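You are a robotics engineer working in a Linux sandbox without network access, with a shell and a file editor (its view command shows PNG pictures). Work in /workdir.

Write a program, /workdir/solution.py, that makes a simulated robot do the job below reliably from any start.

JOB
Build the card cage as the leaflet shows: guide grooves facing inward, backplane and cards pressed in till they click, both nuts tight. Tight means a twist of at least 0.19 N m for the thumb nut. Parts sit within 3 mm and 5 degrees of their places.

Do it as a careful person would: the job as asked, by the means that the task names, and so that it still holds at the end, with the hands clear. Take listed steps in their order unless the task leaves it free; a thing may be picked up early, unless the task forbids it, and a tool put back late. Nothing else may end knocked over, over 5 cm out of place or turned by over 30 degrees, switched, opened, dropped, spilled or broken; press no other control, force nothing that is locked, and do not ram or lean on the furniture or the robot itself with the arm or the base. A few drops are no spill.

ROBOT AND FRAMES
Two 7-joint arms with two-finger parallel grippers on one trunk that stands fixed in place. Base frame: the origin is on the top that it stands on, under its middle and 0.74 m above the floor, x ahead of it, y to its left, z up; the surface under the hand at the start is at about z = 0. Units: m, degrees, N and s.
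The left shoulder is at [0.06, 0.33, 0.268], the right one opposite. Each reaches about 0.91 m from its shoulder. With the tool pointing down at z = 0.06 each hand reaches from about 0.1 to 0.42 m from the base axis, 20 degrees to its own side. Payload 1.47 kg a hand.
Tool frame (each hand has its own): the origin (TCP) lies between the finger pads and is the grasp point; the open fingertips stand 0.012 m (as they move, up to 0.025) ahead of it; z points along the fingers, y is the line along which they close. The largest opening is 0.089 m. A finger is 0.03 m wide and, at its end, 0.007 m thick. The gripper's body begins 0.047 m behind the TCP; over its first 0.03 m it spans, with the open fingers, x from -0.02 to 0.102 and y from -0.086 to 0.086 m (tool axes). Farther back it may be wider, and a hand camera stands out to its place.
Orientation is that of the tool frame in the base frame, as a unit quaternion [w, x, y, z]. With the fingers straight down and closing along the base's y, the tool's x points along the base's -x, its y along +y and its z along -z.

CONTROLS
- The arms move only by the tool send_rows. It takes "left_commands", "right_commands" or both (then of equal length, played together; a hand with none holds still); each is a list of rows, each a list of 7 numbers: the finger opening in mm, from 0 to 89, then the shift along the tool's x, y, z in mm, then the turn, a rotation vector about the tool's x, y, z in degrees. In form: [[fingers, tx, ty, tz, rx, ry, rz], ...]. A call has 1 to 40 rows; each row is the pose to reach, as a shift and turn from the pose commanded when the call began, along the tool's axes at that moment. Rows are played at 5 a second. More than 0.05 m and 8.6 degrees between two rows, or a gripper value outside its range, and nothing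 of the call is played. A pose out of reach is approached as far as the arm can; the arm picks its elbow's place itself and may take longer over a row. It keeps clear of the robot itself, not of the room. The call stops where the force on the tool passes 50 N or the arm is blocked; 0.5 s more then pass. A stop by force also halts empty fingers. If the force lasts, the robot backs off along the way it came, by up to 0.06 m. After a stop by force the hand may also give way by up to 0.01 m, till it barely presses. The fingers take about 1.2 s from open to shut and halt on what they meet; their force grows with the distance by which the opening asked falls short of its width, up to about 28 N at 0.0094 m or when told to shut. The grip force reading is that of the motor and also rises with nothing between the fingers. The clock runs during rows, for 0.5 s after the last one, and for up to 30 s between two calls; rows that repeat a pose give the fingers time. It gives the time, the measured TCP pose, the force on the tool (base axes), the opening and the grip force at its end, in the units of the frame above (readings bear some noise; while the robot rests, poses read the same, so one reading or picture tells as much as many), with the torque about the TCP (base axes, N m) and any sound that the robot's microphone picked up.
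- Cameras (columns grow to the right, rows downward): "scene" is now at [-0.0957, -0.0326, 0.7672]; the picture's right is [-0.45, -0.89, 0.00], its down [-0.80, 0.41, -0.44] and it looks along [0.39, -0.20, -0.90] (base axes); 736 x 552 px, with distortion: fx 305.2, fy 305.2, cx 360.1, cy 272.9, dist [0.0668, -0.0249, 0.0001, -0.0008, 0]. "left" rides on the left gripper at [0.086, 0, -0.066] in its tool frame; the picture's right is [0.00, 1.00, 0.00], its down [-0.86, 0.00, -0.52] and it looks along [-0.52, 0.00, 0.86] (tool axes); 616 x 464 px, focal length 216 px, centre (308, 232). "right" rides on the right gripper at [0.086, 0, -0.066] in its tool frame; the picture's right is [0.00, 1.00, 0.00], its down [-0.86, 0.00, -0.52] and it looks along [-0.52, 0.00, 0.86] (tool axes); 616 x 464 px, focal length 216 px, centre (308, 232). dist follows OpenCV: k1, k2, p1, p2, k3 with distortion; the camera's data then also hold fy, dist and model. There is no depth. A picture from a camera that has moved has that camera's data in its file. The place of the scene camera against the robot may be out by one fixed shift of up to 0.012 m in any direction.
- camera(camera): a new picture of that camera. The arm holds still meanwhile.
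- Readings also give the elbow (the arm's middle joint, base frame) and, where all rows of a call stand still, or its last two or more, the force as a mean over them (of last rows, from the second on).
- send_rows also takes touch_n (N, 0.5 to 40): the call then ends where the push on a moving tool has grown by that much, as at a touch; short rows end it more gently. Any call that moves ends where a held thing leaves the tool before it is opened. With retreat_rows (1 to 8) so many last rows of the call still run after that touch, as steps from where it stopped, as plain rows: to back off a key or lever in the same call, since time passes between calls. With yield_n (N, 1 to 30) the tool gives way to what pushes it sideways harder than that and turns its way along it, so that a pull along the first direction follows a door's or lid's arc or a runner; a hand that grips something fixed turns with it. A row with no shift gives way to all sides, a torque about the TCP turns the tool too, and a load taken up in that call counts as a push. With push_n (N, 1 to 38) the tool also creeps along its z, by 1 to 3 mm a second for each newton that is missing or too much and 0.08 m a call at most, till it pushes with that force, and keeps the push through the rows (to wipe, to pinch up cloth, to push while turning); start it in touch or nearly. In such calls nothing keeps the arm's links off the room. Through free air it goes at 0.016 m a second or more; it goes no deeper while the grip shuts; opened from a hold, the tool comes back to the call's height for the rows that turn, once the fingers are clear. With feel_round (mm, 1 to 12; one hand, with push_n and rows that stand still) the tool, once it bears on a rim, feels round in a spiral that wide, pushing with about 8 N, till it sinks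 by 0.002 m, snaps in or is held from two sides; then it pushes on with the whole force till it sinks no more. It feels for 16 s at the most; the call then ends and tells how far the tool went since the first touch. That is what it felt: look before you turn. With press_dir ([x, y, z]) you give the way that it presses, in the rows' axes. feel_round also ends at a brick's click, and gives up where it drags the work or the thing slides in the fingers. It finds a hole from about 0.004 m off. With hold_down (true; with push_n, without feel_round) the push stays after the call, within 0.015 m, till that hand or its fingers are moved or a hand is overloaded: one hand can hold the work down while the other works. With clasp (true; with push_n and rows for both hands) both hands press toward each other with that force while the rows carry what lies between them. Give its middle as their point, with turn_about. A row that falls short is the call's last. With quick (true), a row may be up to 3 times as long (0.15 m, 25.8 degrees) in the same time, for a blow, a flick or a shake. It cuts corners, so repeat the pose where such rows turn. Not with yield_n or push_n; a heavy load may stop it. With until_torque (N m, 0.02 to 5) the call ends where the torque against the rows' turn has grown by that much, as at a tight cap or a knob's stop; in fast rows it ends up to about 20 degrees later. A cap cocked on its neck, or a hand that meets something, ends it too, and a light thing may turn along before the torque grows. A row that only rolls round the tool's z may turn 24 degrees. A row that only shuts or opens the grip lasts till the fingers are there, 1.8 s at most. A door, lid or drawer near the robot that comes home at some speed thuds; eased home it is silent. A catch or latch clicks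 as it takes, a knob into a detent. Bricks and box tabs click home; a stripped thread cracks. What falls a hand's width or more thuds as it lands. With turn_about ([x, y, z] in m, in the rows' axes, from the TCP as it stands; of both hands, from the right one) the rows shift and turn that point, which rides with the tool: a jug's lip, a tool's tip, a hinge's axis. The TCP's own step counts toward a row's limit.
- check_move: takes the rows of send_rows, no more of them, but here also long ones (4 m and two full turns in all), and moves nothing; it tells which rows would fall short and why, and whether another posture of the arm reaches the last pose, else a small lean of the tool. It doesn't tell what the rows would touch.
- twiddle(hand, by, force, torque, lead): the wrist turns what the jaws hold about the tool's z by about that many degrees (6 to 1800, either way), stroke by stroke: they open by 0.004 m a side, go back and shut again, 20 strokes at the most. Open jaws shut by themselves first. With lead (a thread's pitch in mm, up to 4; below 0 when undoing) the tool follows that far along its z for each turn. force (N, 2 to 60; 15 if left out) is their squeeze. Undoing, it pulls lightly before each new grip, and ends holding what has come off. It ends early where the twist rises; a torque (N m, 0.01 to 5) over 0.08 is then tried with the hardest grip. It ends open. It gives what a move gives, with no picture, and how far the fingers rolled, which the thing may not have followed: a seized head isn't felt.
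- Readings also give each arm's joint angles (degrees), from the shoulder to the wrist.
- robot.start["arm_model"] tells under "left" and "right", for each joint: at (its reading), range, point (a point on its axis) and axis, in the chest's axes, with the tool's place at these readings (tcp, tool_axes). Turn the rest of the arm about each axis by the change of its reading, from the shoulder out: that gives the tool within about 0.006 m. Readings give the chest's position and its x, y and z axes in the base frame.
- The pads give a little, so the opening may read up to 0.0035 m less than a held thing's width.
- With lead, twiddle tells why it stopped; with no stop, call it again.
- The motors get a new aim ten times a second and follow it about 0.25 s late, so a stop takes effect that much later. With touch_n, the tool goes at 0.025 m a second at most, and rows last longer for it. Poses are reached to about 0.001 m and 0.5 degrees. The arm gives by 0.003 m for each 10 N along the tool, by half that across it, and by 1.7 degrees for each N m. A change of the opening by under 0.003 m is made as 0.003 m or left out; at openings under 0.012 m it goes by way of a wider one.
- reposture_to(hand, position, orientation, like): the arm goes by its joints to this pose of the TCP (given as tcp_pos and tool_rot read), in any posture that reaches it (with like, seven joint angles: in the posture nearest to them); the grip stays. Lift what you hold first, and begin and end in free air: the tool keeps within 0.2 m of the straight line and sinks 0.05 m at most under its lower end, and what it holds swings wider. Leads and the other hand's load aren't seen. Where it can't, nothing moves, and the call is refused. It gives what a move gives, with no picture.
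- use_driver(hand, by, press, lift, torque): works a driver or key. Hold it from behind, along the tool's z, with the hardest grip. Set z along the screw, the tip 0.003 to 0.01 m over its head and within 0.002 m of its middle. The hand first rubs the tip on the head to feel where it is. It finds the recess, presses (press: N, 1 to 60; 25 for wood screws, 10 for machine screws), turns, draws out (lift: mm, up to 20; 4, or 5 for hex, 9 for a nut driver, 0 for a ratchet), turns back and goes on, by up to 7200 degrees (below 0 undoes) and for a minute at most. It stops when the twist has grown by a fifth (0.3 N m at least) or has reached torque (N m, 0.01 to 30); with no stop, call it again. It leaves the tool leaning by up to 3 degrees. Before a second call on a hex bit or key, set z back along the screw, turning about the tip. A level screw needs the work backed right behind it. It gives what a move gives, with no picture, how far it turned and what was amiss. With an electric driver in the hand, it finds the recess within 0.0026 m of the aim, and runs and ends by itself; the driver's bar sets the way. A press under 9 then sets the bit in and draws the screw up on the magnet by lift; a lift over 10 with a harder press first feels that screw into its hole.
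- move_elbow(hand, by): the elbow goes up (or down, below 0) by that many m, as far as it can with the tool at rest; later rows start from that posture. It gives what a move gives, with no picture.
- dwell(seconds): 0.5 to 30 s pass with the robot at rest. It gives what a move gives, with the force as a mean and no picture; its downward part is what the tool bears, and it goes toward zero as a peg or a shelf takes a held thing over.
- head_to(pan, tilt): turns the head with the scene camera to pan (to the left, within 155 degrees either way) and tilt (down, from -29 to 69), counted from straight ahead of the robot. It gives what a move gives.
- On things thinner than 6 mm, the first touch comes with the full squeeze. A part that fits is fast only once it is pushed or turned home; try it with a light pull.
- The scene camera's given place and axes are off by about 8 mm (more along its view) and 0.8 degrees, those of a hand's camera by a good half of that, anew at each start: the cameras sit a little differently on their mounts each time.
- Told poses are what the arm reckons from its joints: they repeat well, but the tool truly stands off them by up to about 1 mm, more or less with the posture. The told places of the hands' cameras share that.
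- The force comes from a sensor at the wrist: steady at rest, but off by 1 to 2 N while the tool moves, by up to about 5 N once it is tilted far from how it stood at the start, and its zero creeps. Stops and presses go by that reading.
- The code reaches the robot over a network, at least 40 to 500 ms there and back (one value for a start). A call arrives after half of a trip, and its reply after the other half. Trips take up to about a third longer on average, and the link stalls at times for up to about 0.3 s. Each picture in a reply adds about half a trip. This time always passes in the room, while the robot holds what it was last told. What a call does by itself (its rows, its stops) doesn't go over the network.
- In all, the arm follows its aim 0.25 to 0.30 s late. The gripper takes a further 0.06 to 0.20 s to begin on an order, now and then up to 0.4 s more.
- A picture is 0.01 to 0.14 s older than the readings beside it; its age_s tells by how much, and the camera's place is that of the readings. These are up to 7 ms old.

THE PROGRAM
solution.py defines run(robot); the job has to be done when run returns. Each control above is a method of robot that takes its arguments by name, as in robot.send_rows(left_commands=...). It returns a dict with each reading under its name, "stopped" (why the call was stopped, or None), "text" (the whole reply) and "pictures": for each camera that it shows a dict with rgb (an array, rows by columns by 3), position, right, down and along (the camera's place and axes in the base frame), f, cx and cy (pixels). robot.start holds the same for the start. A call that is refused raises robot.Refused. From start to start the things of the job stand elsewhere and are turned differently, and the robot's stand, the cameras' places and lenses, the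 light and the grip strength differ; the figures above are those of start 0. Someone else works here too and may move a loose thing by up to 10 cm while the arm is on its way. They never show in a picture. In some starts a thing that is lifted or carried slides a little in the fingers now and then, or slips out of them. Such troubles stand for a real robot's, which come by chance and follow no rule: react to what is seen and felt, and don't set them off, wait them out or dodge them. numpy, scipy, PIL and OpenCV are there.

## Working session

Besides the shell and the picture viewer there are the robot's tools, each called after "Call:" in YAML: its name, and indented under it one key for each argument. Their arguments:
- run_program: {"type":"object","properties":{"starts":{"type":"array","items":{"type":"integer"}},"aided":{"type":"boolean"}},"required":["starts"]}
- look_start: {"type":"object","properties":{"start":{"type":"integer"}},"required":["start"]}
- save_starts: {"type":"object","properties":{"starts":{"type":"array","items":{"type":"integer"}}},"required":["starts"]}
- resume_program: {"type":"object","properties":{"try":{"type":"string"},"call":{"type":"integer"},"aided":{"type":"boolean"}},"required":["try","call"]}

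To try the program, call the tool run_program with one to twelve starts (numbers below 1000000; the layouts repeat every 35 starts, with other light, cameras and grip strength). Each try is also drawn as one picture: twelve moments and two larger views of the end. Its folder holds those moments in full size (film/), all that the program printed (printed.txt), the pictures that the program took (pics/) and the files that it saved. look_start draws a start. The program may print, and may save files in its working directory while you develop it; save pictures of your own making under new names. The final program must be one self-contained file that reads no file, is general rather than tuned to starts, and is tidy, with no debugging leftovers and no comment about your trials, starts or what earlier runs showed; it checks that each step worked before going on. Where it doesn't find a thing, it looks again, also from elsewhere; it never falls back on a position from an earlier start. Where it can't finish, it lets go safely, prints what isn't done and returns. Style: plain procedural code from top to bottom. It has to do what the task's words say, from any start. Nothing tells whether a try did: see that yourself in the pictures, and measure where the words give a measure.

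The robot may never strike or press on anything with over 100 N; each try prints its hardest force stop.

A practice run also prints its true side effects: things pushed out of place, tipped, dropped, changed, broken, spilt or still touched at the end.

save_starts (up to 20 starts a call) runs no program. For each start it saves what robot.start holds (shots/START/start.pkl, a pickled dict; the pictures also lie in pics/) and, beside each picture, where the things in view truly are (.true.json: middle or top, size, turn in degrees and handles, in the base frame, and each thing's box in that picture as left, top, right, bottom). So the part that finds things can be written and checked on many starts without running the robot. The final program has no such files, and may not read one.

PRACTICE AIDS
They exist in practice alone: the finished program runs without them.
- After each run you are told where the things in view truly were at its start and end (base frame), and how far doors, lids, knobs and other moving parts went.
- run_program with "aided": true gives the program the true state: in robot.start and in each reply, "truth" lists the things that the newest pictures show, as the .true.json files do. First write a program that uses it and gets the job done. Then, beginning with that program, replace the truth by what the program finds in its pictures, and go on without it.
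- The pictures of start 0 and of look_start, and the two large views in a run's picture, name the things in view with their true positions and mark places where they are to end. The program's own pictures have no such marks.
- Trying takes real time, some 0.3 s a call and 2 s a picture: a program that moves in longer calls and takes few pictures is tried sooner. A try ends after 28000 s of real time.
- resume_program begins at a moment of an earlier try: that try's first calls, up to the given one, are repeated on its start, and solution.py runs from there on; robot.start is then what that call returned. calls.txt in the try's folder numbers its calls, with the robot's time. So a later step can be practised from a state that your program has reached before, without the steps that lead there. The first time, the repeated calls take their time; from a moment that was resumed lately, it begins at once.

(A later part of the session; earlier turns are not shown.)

```bash
cd /workdir; ls runs/004_start0 runs/004_start0/pics | head -120; cut -c1-900 runs/004_start0/printed.txt | head -90
```

```text
runs/004_start0:
calls.txt
film
film.png
pics
printed.txt
solution.py
v_bar0.pkl
v_bar0.png
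v_bp0.pkl
v_bp0.png
v_bp1.pkl
v_bp1.png
v_cage0.pkl
v_cage0.png
v_cage1.pkl
v_cage1.png
v_cage2.pkl
v_cage2.png
v_cage3.pkl
v_cage3.png
v_cage4.pkl
v_cage4.png
v_cards0.pkl
v_cards0.png
v_cards1.pkl
v_cards1.png
v_cards2.pkl
v_cards2.png
v_cards3.pkl
v_cards3.png
v_cards4.pkl
v_cards4.png
v_guides0.pkl
v_guides0.png
v_guides1.pkl
v_guides1.png
v_guides2.pkl
v_guides2.png
v_leaf0.pkl
v_leaf0.png
v_leaf1.pkl
v_leaf1.png
v_leaf2.pkl
v_leaf2.png
v_leaf3.pkl
v_leaf3.png
v_leaf4.pkl
v_leaf4.png
v_leaf5.pkl
v_leaf5.png
v_leaf6.pkl
v_leaf6.png
v_leaf7.pkl
v_leaf7.png
v_nut0.pkl
v_nut0.png

runs/004_start0/pics:
000_left.json
000_left.png
000_right.json
000_right.png
000_scene.json
000_scene.png
003_left.json
003_left.png
005_left.json
005_left.png
008_left.json
008_left.png
010_left.json
010_left.png
013_left.json
013_left.png
015_left.json
015_left.png
017_left.json
017_left.png
020_left.json
020_left.png
023_left.json
023_left.png
026_left.json
026_left.png
028_left.json
028_left.png
030_left.json
030_left.png
033_left.json
033_left.png
035_left.json
035_left.png
038_left.json
038_left.png
040_left.json
040_left.png
045_left.json
045_left.png
047_left.json
047_left.png
052_right.json
052_right.png
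055_right.json
055_right.png
057_right.json
057_right.png
059_right.json
059_right.png
062_right.json
062_right.png
065_right.json
065_right.png
068_right.json
068_right.png
{'stopped': <class 'NoneType'>, 'text': <class 'str'>, 'time_s': <class 'float'>, 'left_tcp_pos': <class 'list'>, 'left_tool_rot': <class 'list'>, 'left_wrist_force': <class 'list'>, 'left_moment': <class 'list'>, 'left_finger_gap': <class 'float'>, 'left_grip_force': <class 'float'>, 'left_joint angles': <class 'list'>, 'left_elbow': <class 'list'>, 'right_tcp_pos': <class 'list'>, 'right_tool_rot': <class 'list'>, 'right_wrist_force': <class 'list'>, 'right_moment': <class 'list'>, 'right_finger_gap': <class 'float'>, 'right_grip_force': <class 'float'>, 'right_joint angles': <class 'list'>, 'right_elbow': <class 'list'>, 'chest position': <class 'list'>, 'chest axes': <class 'list'>, 'head pan, tilt': <class 'list'>, 'truth': <class 'list'>, 'pictures': <class 'dict'>, 'arm_model': <class 'dict'>}
['Refused', 'start']
[{'name': 'cage chassis', 'centre': [0.266, -0.231, 0.064], 'size': [0.23, 0.136, 0.128], 'yaw': -9.0, 'tilt': 0, 'foot_top_z': [0.0, 0.128]}, {'name': 'card guide', 'centre': [0.349, 0.055, 0.048], 'size': [0.014, 0.012, 0.088], 'yaw': 90.0, 'tilt': 0, 'foot_top_z': [0.004, 0.092]}, {'name': 'card guide', 'centre': [0.349, 0.015, 0.048], 'size': [0.014, 0.012, 0.088], 'yaw': 90.0, 'tilt': 0, 'foot_top_z': [0.004, 0.092]}, {'name': 'card guide', 'centre': [0.349, -0.025, 0.048], 'size': [0.014, 0.012, 0.088], 'yaw': 90.0, 'tilt': 0, 'foot_top_z': [0.004, 0.092]}, {'name': 'card guide', 'centre': [0.349, -0.065, 0.048], 'size': [0.014, 0.012, 0.088], 'yaw': 90.0, 'tilt': 0, 'foot_top_z': [0.004, 0.092]}, {'name': 'card guide', 'centre': [0.401, 0.055, 0.048], 'size': [0.014, 0.012, 0.088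], 'yaw': -90.0, 'tilt': 0, 'foot_top_z': [0.004, 0.092]}, {'name': 'card guide', 'centre': [0.401, 0.0
goto left [ 0.4  -0.16  0.29] err mm [ 0.5  0.1 -0.3] deg [0.11 0.   0.  ] stop None F [-0.1, -0.3, -0.2] q [43.0, 25.6, 16.9, 73.8, -7.4, 81.7, -120.5] t 1.3
time_s: 1.3
left_tcp_pos: [0.4005, -0.1599, 0.2897]
left_tool_rot: [0.0, 0.0, 1.0, 0.001]
left_wrist_force: [-0.1, -0.3, -0.2]
left_moment: [0.04, -0.02, -0.01]
left_finger_gap: 0.0888
left_grip_force: 0.1
left_joint angles: [43.0, 25.6, 16.9, 73.8, -7.4, 81.7, -120.5]
left_elbow: [0.1752, 0.201, 0.5109]
right_tcp_pos: [0.0679, -0.7305, 0.2649]
right_tool_rot: [0.0, 0.0, 1.0, 0.0]
right_wrist_force: [0.0, 0.1, 0.0]
right_moment: [-0.01, 0.0, 0.0]
right_finger_gap: 0.0888
right_grip_force: 0.1
right_joint angles: [-88.6, -14.5, -0.2, 126.0, -0.1, 68.5, 91.2]
right_elbow: [0.0591, -0.3071, 0.5651]
left joints allow a turn about the tool's z of: [60.0, -310.0]
chest position: [-0.0001, 0.0001, 0.2679]
chest axes: [[1.0, 0.0, 0.0], [0.0, 1.0, 0.0], [0.0, 0.0, 1.0]]
head pan, tilt: [-26.9, 63.8]
dict_keys(['stopped', 'text', 'time_s', 'left_tcp_pos', 'left_tool_rot', 'left_wrist_force', 'left_moment', 'left_finger_gap', 'left_grip_force', 'left_joint angles', 'left_elbow', 'right_tcp_pos', 'right_tool_rot', 'right_wrist_force', 'right_moment', 'right_finger_gap', 'right_grip_force', 'right_joint angles', 'right_elbow', "left joints allow a turn about the tool's z of", 'chest position', 'chest axes', 'head pan, tilt', 'truth', 'pictures']) dict_keys([])
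goto left [ 0.42 -0.17  0.25] err mm [ 0.7 -0.3 -0.1] deg [ 0.    0.   -0.11] stop None F [-0.1, -0.4, -0.2] q [42.7, 30.3, 16.5, 73.3, -8.5, 77.6, -121.1] t 2.4
taken dict_keys(['stopped', 'text', 'taken', 'truth', 'pictures'])
goto left [ 0.5881 -0.1965  0.26  ] err mm [ 0.   0.5 -0.1] deg [-0.    0.18 -0.12] stop None F [0.2, -0.3, -0.4] q [40.8, 38.0, 11.8, 68.7, -28.6, 50.6, -135.8] t 4.5
goto left [ 0.6601 -0.1043  0.24  ] err mm [ 0.1  0.9 -0.4] deg [0.03 0.06 0.13] stop None F [0.1, 0.3, -0.2] q [28.8, 35.7, 12.8, 76.6, -25.8, 42.3, -145.3] t 6.2
goto left [ 0.5952 -0.304   0.24  ] err mm [13.2 45.3  1.1] deg [-0.2  -0.01  0.08] stop None F [-0.4, 0.1, -0.3] q [50.1, 66.6, 5.8, 21.8, -23.1, 67.1, -142.3] t 9.1
goto left [ 0.5381 -0.2855  0.16  ] err mm [14.3 44.5 -1.3] deg [-0.09 -0.03  0.11] stop None F [0.2, 0.0, 0.0] q [49.9, 45.1, 4.1, 72.3, -30.1, 41.0, -126.6] t 11.6
goto left [ 0.5999 -0.0953  0.16  ] err mm [13.8 43.6 -1.4] deg [-0.09 -0.03  0.11] stop None F [0.2, 0.1, -0.1] q [29.4, 27.3, 6.6, 103.0, -29.0, 23.4, -139.3] t 14.3
goto left [ 0.569  -0.1904  0.16  ] err mm [13.6 44.8 -1.5] deg [ 0.09 -0.06  0.27] stop None F [-0.1, -0.3, -0.1] q [39.3, 34.1, 6.3, 91.1, -32.2, 31.4, -129.8] t 15.9
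goto left [ 0.6261 -0.2089  0.24  ] err mm [13.5 45.  -1. ] deg [-0.07 -0.03 -0.  ] stop None F [-0.2, 0.0, -0.5] q [36.7, 41.5, 10.4, 66.7, -26.3, 47.1, -141.3] t 18.2
goto left [ 0.38 -0.1   0.25] err mm [13.5 44.3 -1.4] deg [ 0.    0.   -0.11] stop None F [0.2, -0.1, -0.3] q [34.2, 7.1, 15.8, 105.2, -2.1, 67.9, -129.4] t 21.5
goto left [ 0.4   -0.005  0.16 ] err mm [13.6 45.1 -0.5] deg [ 0.    0.   -0.11] stop None F [0.0, 0.0, -0.3] q [27.9, 2.5, 11.5, 126.0, -0.6, 51.6, -140.3] t 23.0
goto left [ 0.42  -0.025  0.115] err mm [14.2 44.9 -1.4] deg [ 0.11  0.   -0.11] stop None F [0.1, 0.0, -0.4] q [28.4, 12.0, 11.6, 122.5, -3.4, 45.8, -138.0] t 24.5
goto left [ 0.33  -0.025  0.115] err mm [13.8 45.5 -0.9] deg [ 0.   -0.11 -0.11] stop None F [0.1, 0.1, -0.1] q [31.7, 0.5, 15.8, 137.0, -0.4, 42.5, -132.3] t 26.0
goto left [ 0.33 -0.23  0.2 ] err mm [13.6 44.9 -1.7] deg [ 0.23  0.   -0.11] stop None F [0.5, -0.1, -0.5] q [46.3, 25.3, 18.5, 89.6, -8.6, 66.7, -113.5] t 28.2
goto left [ 0.3   -0.235  0.15 ] err mm [13.6 44.5 -0.8] deg [-0.04 -0.46 -0.06] stop None F [0.1, -0.1, -0.4] q [46.9, 26.3, 20.4, 97.0, -10.8, 58.5, -118.1] t 29.6
goto left [ 0.27 -0.16  0.15] err mm [13.9 44.7 -1.1] deg [ 0.1  -0.06 -0.  ] stop None F [0.5, -0.4, 0.0] q [34.1, 12.2, 30.6, 117.5, -7.9, 52.2, -171.0] t 32.0
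goto left [ 0.266 -0.231  0.15 ] err mm [12.2 45.  -1.8] deg [-0.11 -0.4   0.08] stop None F [0.2, -0.1, -0.3] q [8.6, 63.0, 86.8, 97.7, -63.9, 83.7, -174.8] t 34.8
goto left [ 0.266 -0.231  0.07 ] err mm [13.8 45.4 -0.8] deg [ 0.    0.   -0.01] stop None F [0.0, -0.1, 0.2] q [9.3, 68.2, 80.0, 100.8, -70.0, 76.8, -173.1] t 37.5
goto left [ 0.266 -0.231  0.2  ] err mm [14.  45.6 -1.2] deg [-0.35 -0.3   0.08] stop None F [0.3, 0.1, -0.4] q [8.9, 64.2, 94.0, 93.6, -64.3, 91.7, -175.1] t 39.2
goto left [0.22 0.05 0.2 ] err mm [13.6 46.  -2.1] deg [ 0.   -0.36  0.11] stop None F [0.4, -0.2, -0.2] q [-53.2, 70.8, 125.1, 148.0, -50.9, 90.5, -114.8] t 41.5
goto left [0.21  0.053 0.09 ] err mm [14.  45.5 -1.3] deg [ 0.11 -0.04 -0.11] stop None F [0.6, 0.1, 0.2] q [-54.0, 70.4, 106.3, 158.3, -67.8, 77.7, -111.4] t 42.9
goto left [0.19  0.065 0.04 ] err mm [13.7 44.8 -2. ] deg [ 0.07 -0.14 -0.11] stop None F [0.2, -0.1, -0.2] q [-53.9, 68.8, 96.0, 163.5, -78.2, 71.4, -107.4] t 44.2
goto left [0.3  0.15 0.3 ] err mm [13.8 45.4 -0.4] deg [-0.23 -0.11  0.  ] stop None F [0.2, -0.6, 0.0] q [-73.0, 69.1, 136.5, 134.1, -41.5, 103.5, -103.6] t 46.8
goto right [ 0.25 -0.65  0.27] err mm [ 0.   0.4 -0.6] deg [-0.11  0.11  0.  ] stop None F [0.3, 0.2, 0.2] q [-76.4, -21.1, 15.0, 130.3, 5.6, 70.2, 115.7] t 48.6
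goto right [ 0.38 -0.5   0.18] err mm [-0.3  0.5 -0.5] deg [-0.11  0.11  0.  ] stop None F [0.2, 0.4, 0.4] q [-65.9, -21.5, 36.2, 142.6, 15.0, 56.0, 139.8] t 50.5
goto right [ 0.33 -0.5   0.13] err mm [-0.3 -0.4 -0.4] deg [ 0.   -0.11  0.  ] stop None F [0.0, 0.2, 0.2] q [-64.4, -24.7, 32.9, 154.9, 18.0, 47.6, 133.7] t 51.9
goto right [ 0.345 -0.6    0.15 ] err mm [ 0.  -0.1 -0.3] deg [0.03 0.16 0.21] stop None F [-0.1, 0.2, 0.1] q [-61.6, -8.8, 17.9, 139.8, 3.5, 48.8, 63.7] t 54.6
goto right [ 0.345 -0.64   0.13 ] err mm [ 0.1 -0.4 -0.5] deg [0.08 0.24 0.08] stop None F [0.2, 0.1, 0.0] q [-62.1, -0.9, 14.7, 135.4, 0.2, 45.7, 42.3] t 56.2
goto right [ 0.345 -0.42   0.15 ] err mm [ 0.1 -0.1 -0.2] deg [-0.11  0.04 -0.03] stop None F [0.4, 0.5, 0.1] q [-72.2, -45.4, 52.8, 154.5, 39.2, 63.4, 175.4] t 60.6
goto right [ 0.2 -0.6  0.2] err mm [ 1.5  0.5 -0.6] deg [ 0.11 -0.04 -0.03] stop None F [0.0, 0.5, 0.2] q [-95.7, -36.4, 30.1, 149.9, 19.4, 64.1, 145.5] t 63.6
goto right [ 0.12 -0.6   0.1 ] err mm [1. 1. 0.] deg [-0.    0.16  0.08] stop None F [0.1, 0.5, 0.3] q [-113.4, -32.8, 40.7, 164.0, 29.2, 46.0, 171.1] t 65.5
goto right [ 0.194 -0.52   0.04 ] err mm [-31.7 -33.1  24.7] deg [0.08 0.08 0.08] stop None F [-0.2, 0.3, 0.2] q [-108.0, -37.9, 53.8, 170.1, 45.1, 44.5, 173.4] t 67.8
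goto right [ 0.2  -0.6   0.25] err mm [-31.7 -33.6  24.9] deg [-0.02  0.26 -0.18] stop None F [0.0, 0.0, 0.1] q [-112.1, -37.5, 32.8, 136.5, 19.5, 77.1, 135.6] t 70.2
```

```bash
cd /workdir; cat > dev/mont.py <<'E'
import sys,cv2,numpy as np
# mont.py out cols scale [rot] [crop=x0,y0,x1,y1] files...
a=sys.argv[1:]; out=a.pop(0); cols=int(a.pop(0)); sc=float(a.pop(0)); rot=False; crop=None
if a[0]=='rot': rot=True; a.pop(0)
if a[0].startswith('crop='): crop=[int(x) for x in a.pop(0)[5:].split(',')]
ims=[]
for f in a:
    im=cv2.imread(f)
    if crop: im=im[crop[1]:crop[3],crop[0]:crop[2]]
    if rot: im=im[::-1,::-1]
    im=cv2.resize(im,None,fx=sc,fy=sc,interpolation=cv2.INTER_CUBIC if sc>=1 else cv2.INTER_AREA)
    cv2.putText(im,f.split('/')[-1][:-4],(5,18),0,0.55,(0,0,255),1); ims.append(im)
H=max(i.shape[0] for i in ims); W=max(i.shape[1] for i in ims)
ims=[cv2.copyMakeBorder(i,0,H-i.shape[0],0,W-i.shape[1],0) for i in ims]
while len(ims)%cols: ims.append(np.zeros_like(ims[0]))
cv2.imwrite(out,np.vstack([np.hstack(ims[i:i+cols]) for i in range(0,len(ims),cols)]))
E
R=runs/004_start0; python3 dev/mont.py pics/a.png 2 1.6 rot $R/v_leaf1.png $R/v_leaf2.png $R/v_leaf3.png $R/v_leaf7.png;  python3 dev/mont.py pics/b.png 2 1.6 rot $R/v_leaf4.png $R/v_leaf5.png $R/v_leaf6.png $R/v_leaf0.png
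```

```text
(no output)
```

View /workdir/pics/a.png

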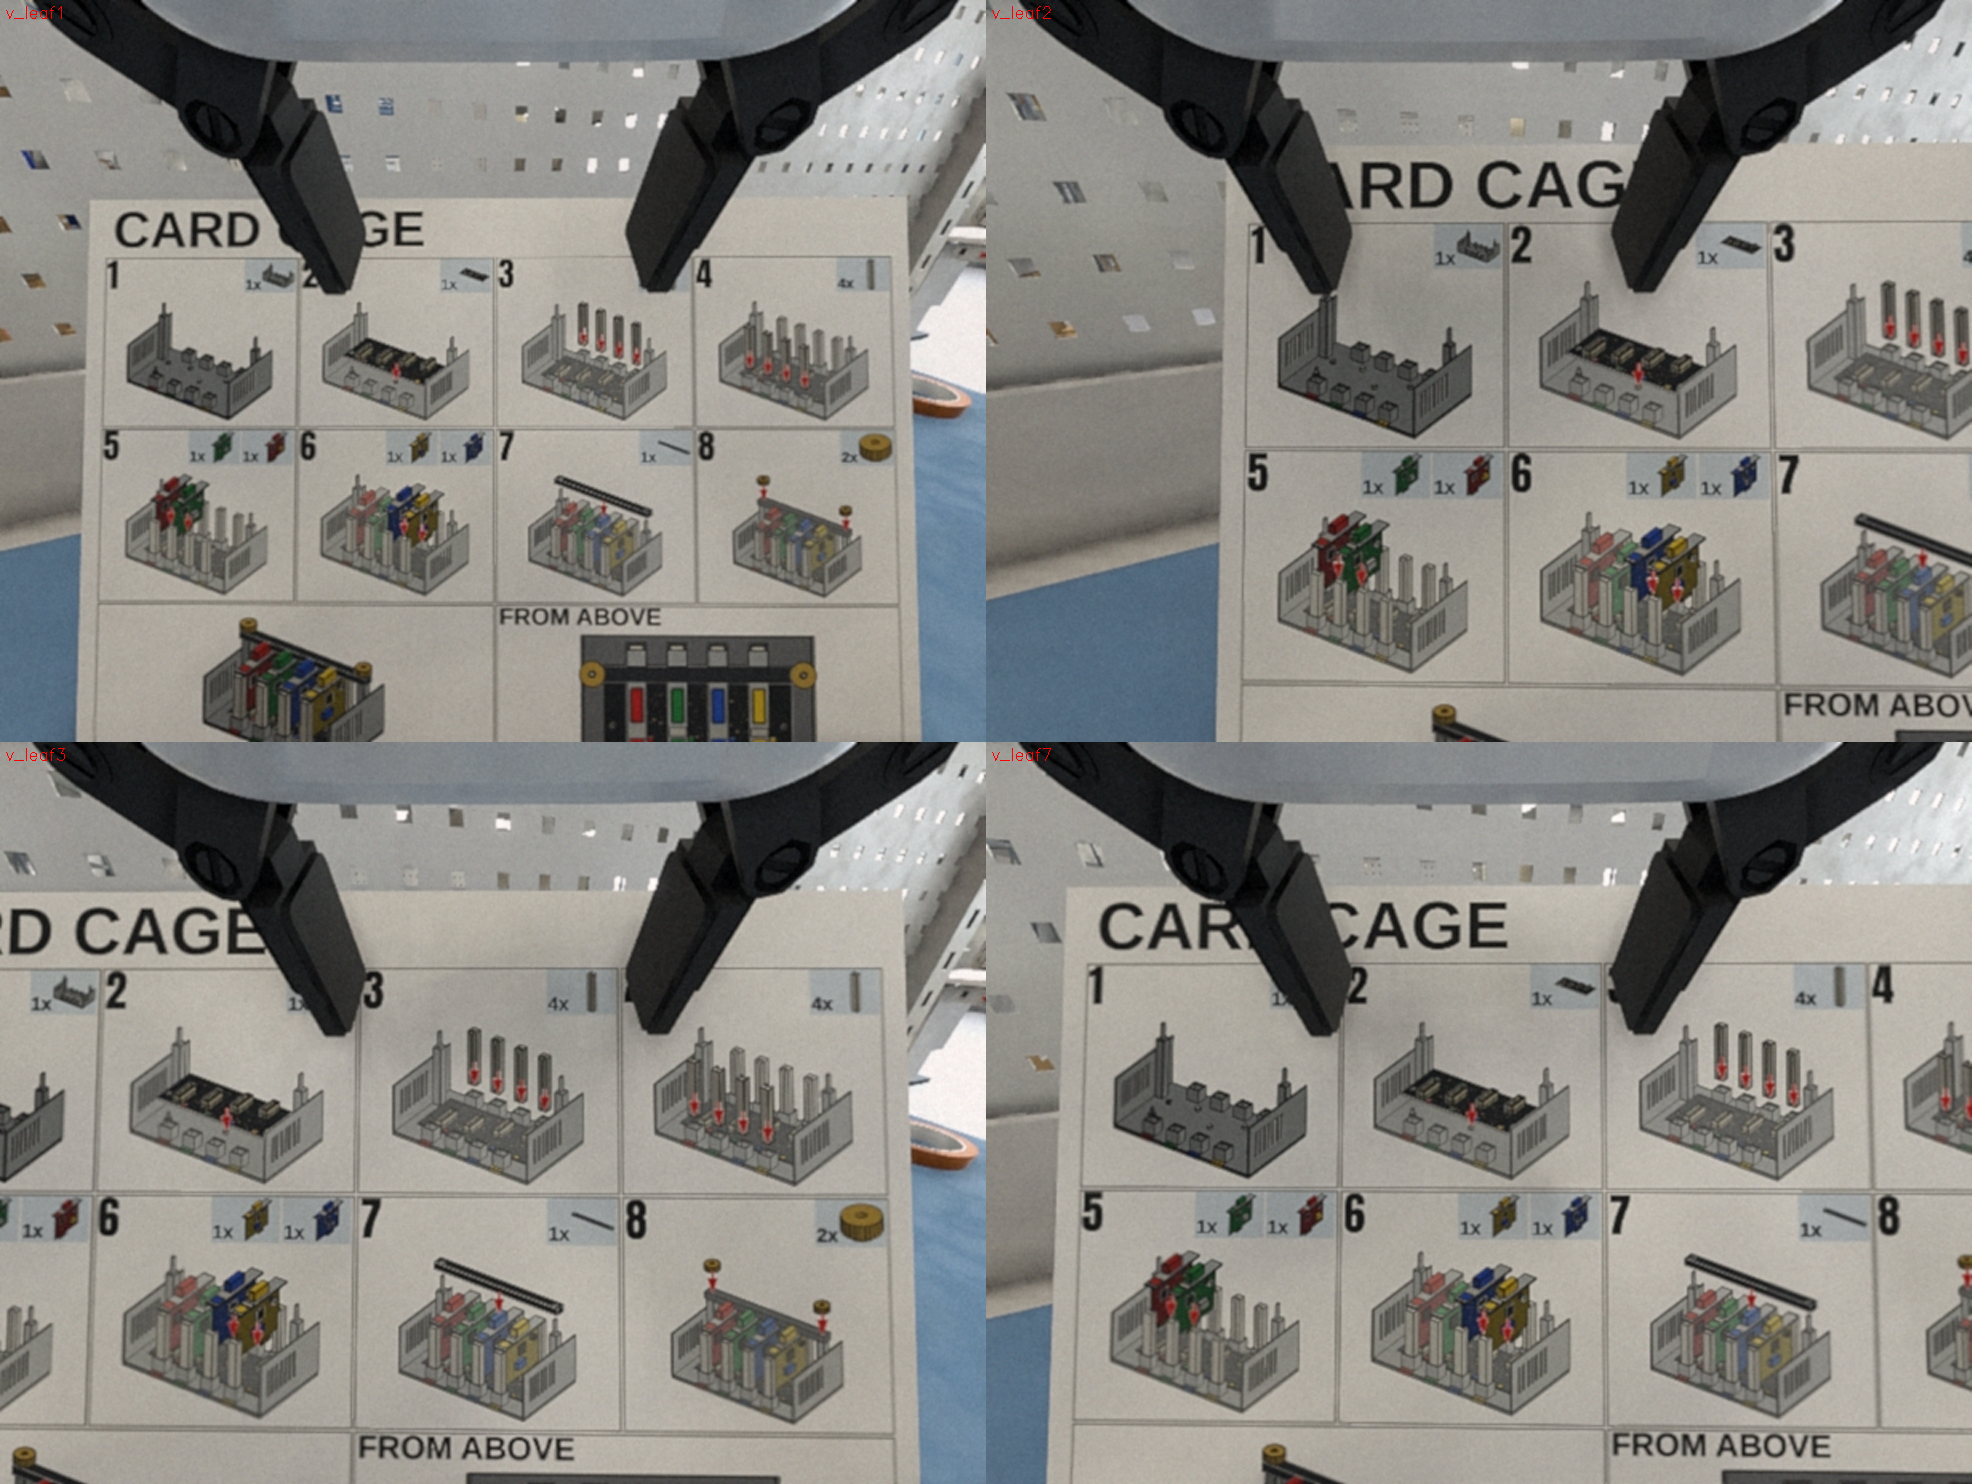

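View /workdir/pics/b.png

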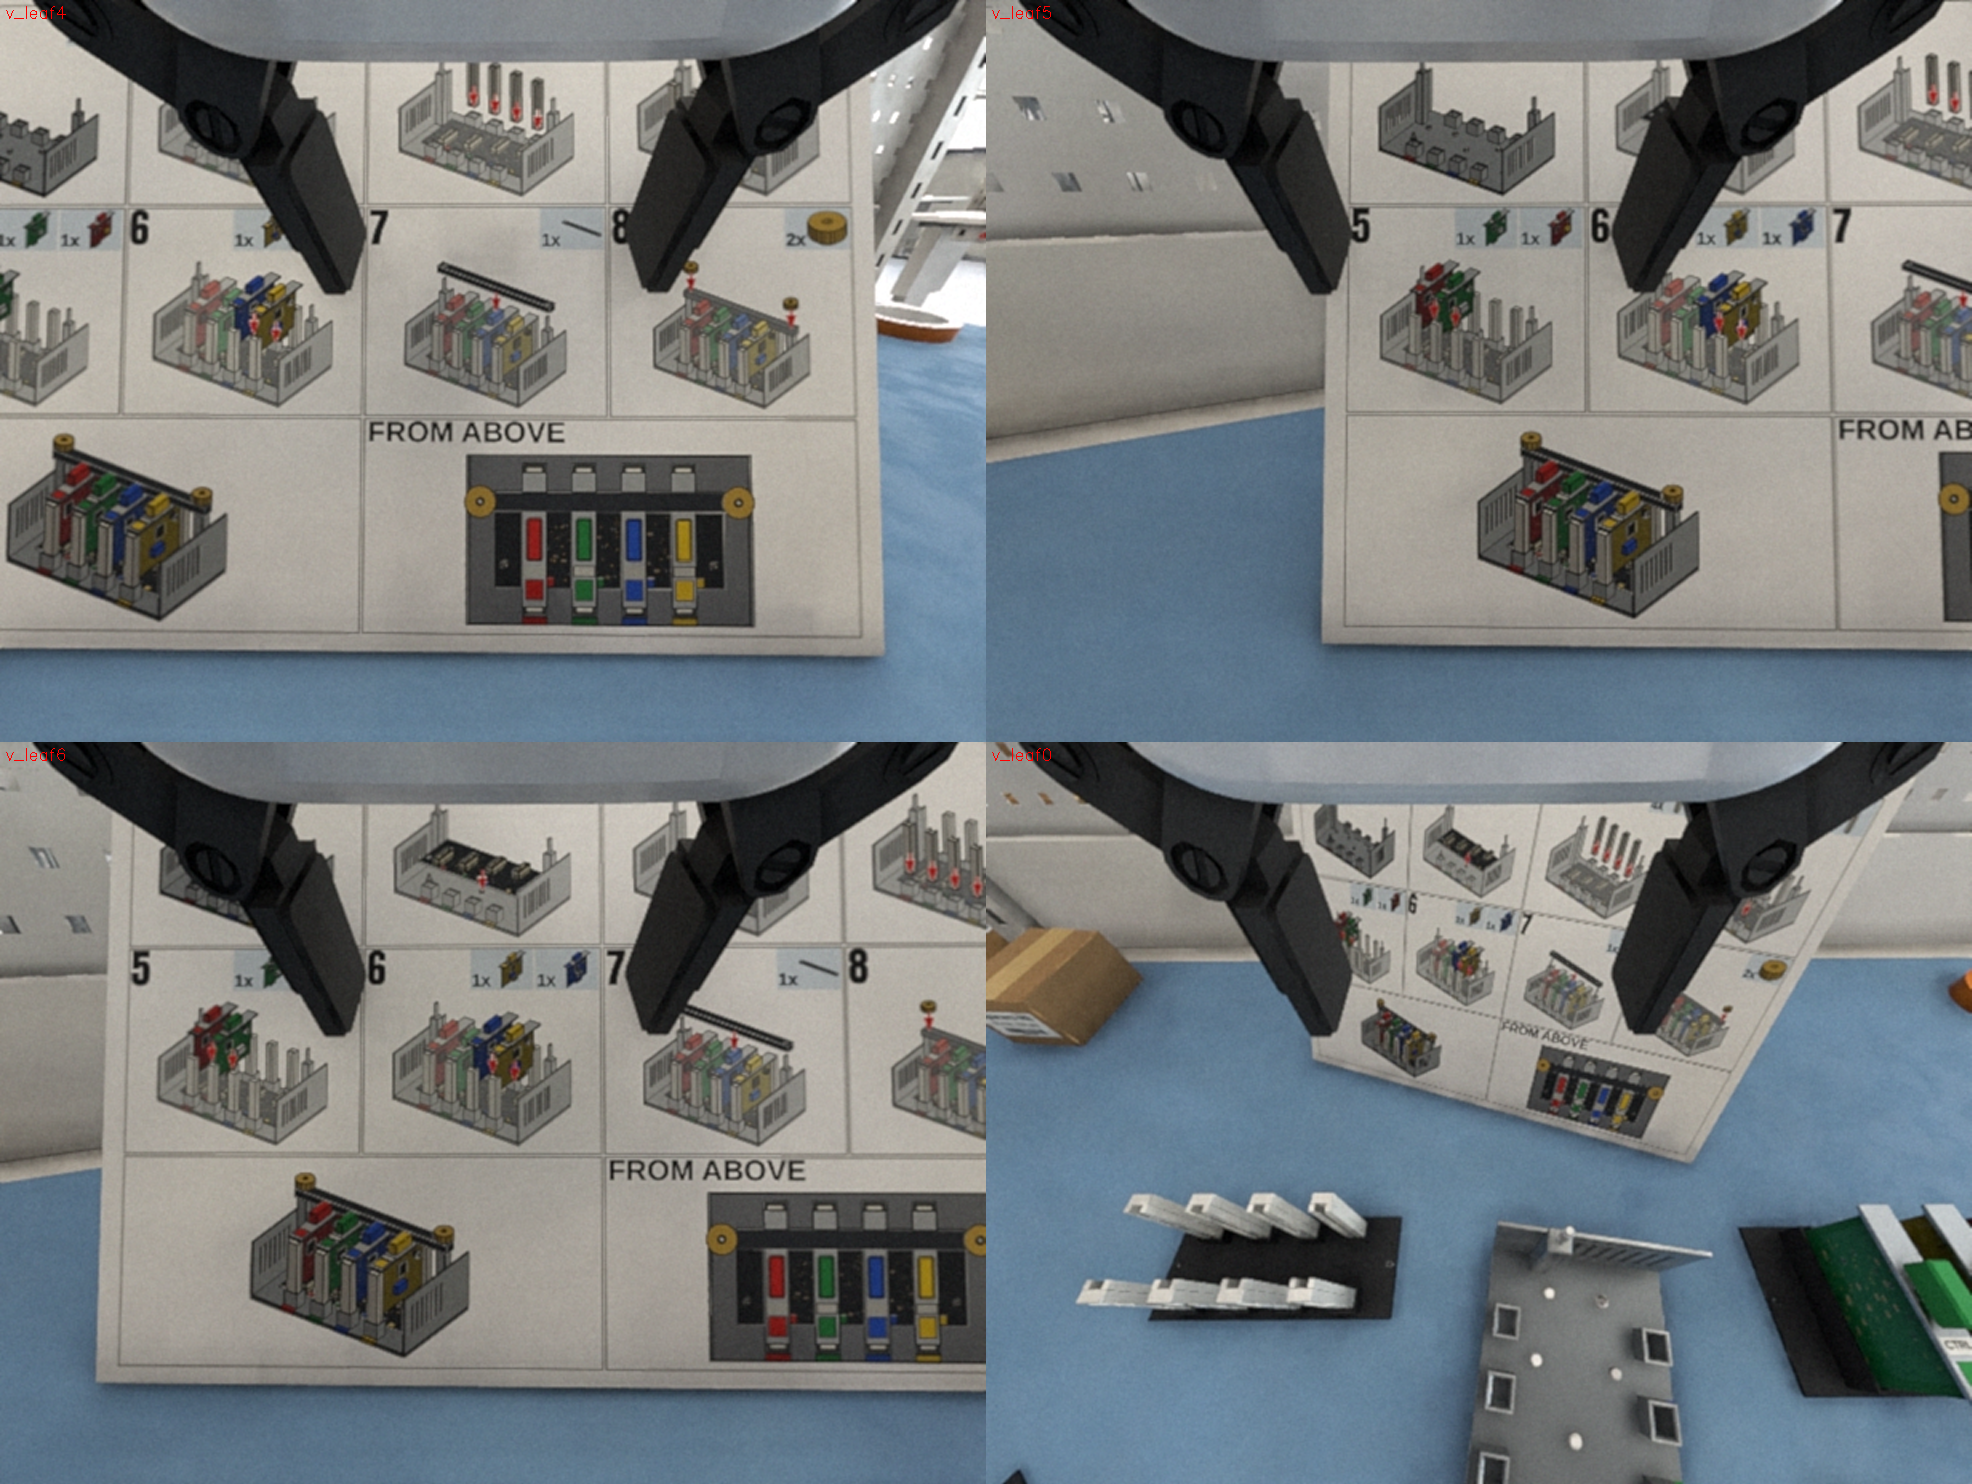

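```bash
cd /workdir; R=runs/004_start0; python3 dev/mont.py pics/a.png 2 1.6 rot $R/v_cage0.png $R/v_cage1.png $R/v_cage3.png $R/v_cage4.png;  python3 dev/mont.py pics/b.png 2 1.6 rot $R/v_guides0.png $R/v_guides1.png $R/v_guides2.png $R/v_bp1.png; python3 dev/mont.py pics/c.png 2 1.6 rot $R/v_cards1.png $R/v_cards3.png $R/v_cards4.png $R/v_bar0.png
```

```text
(no output)
```

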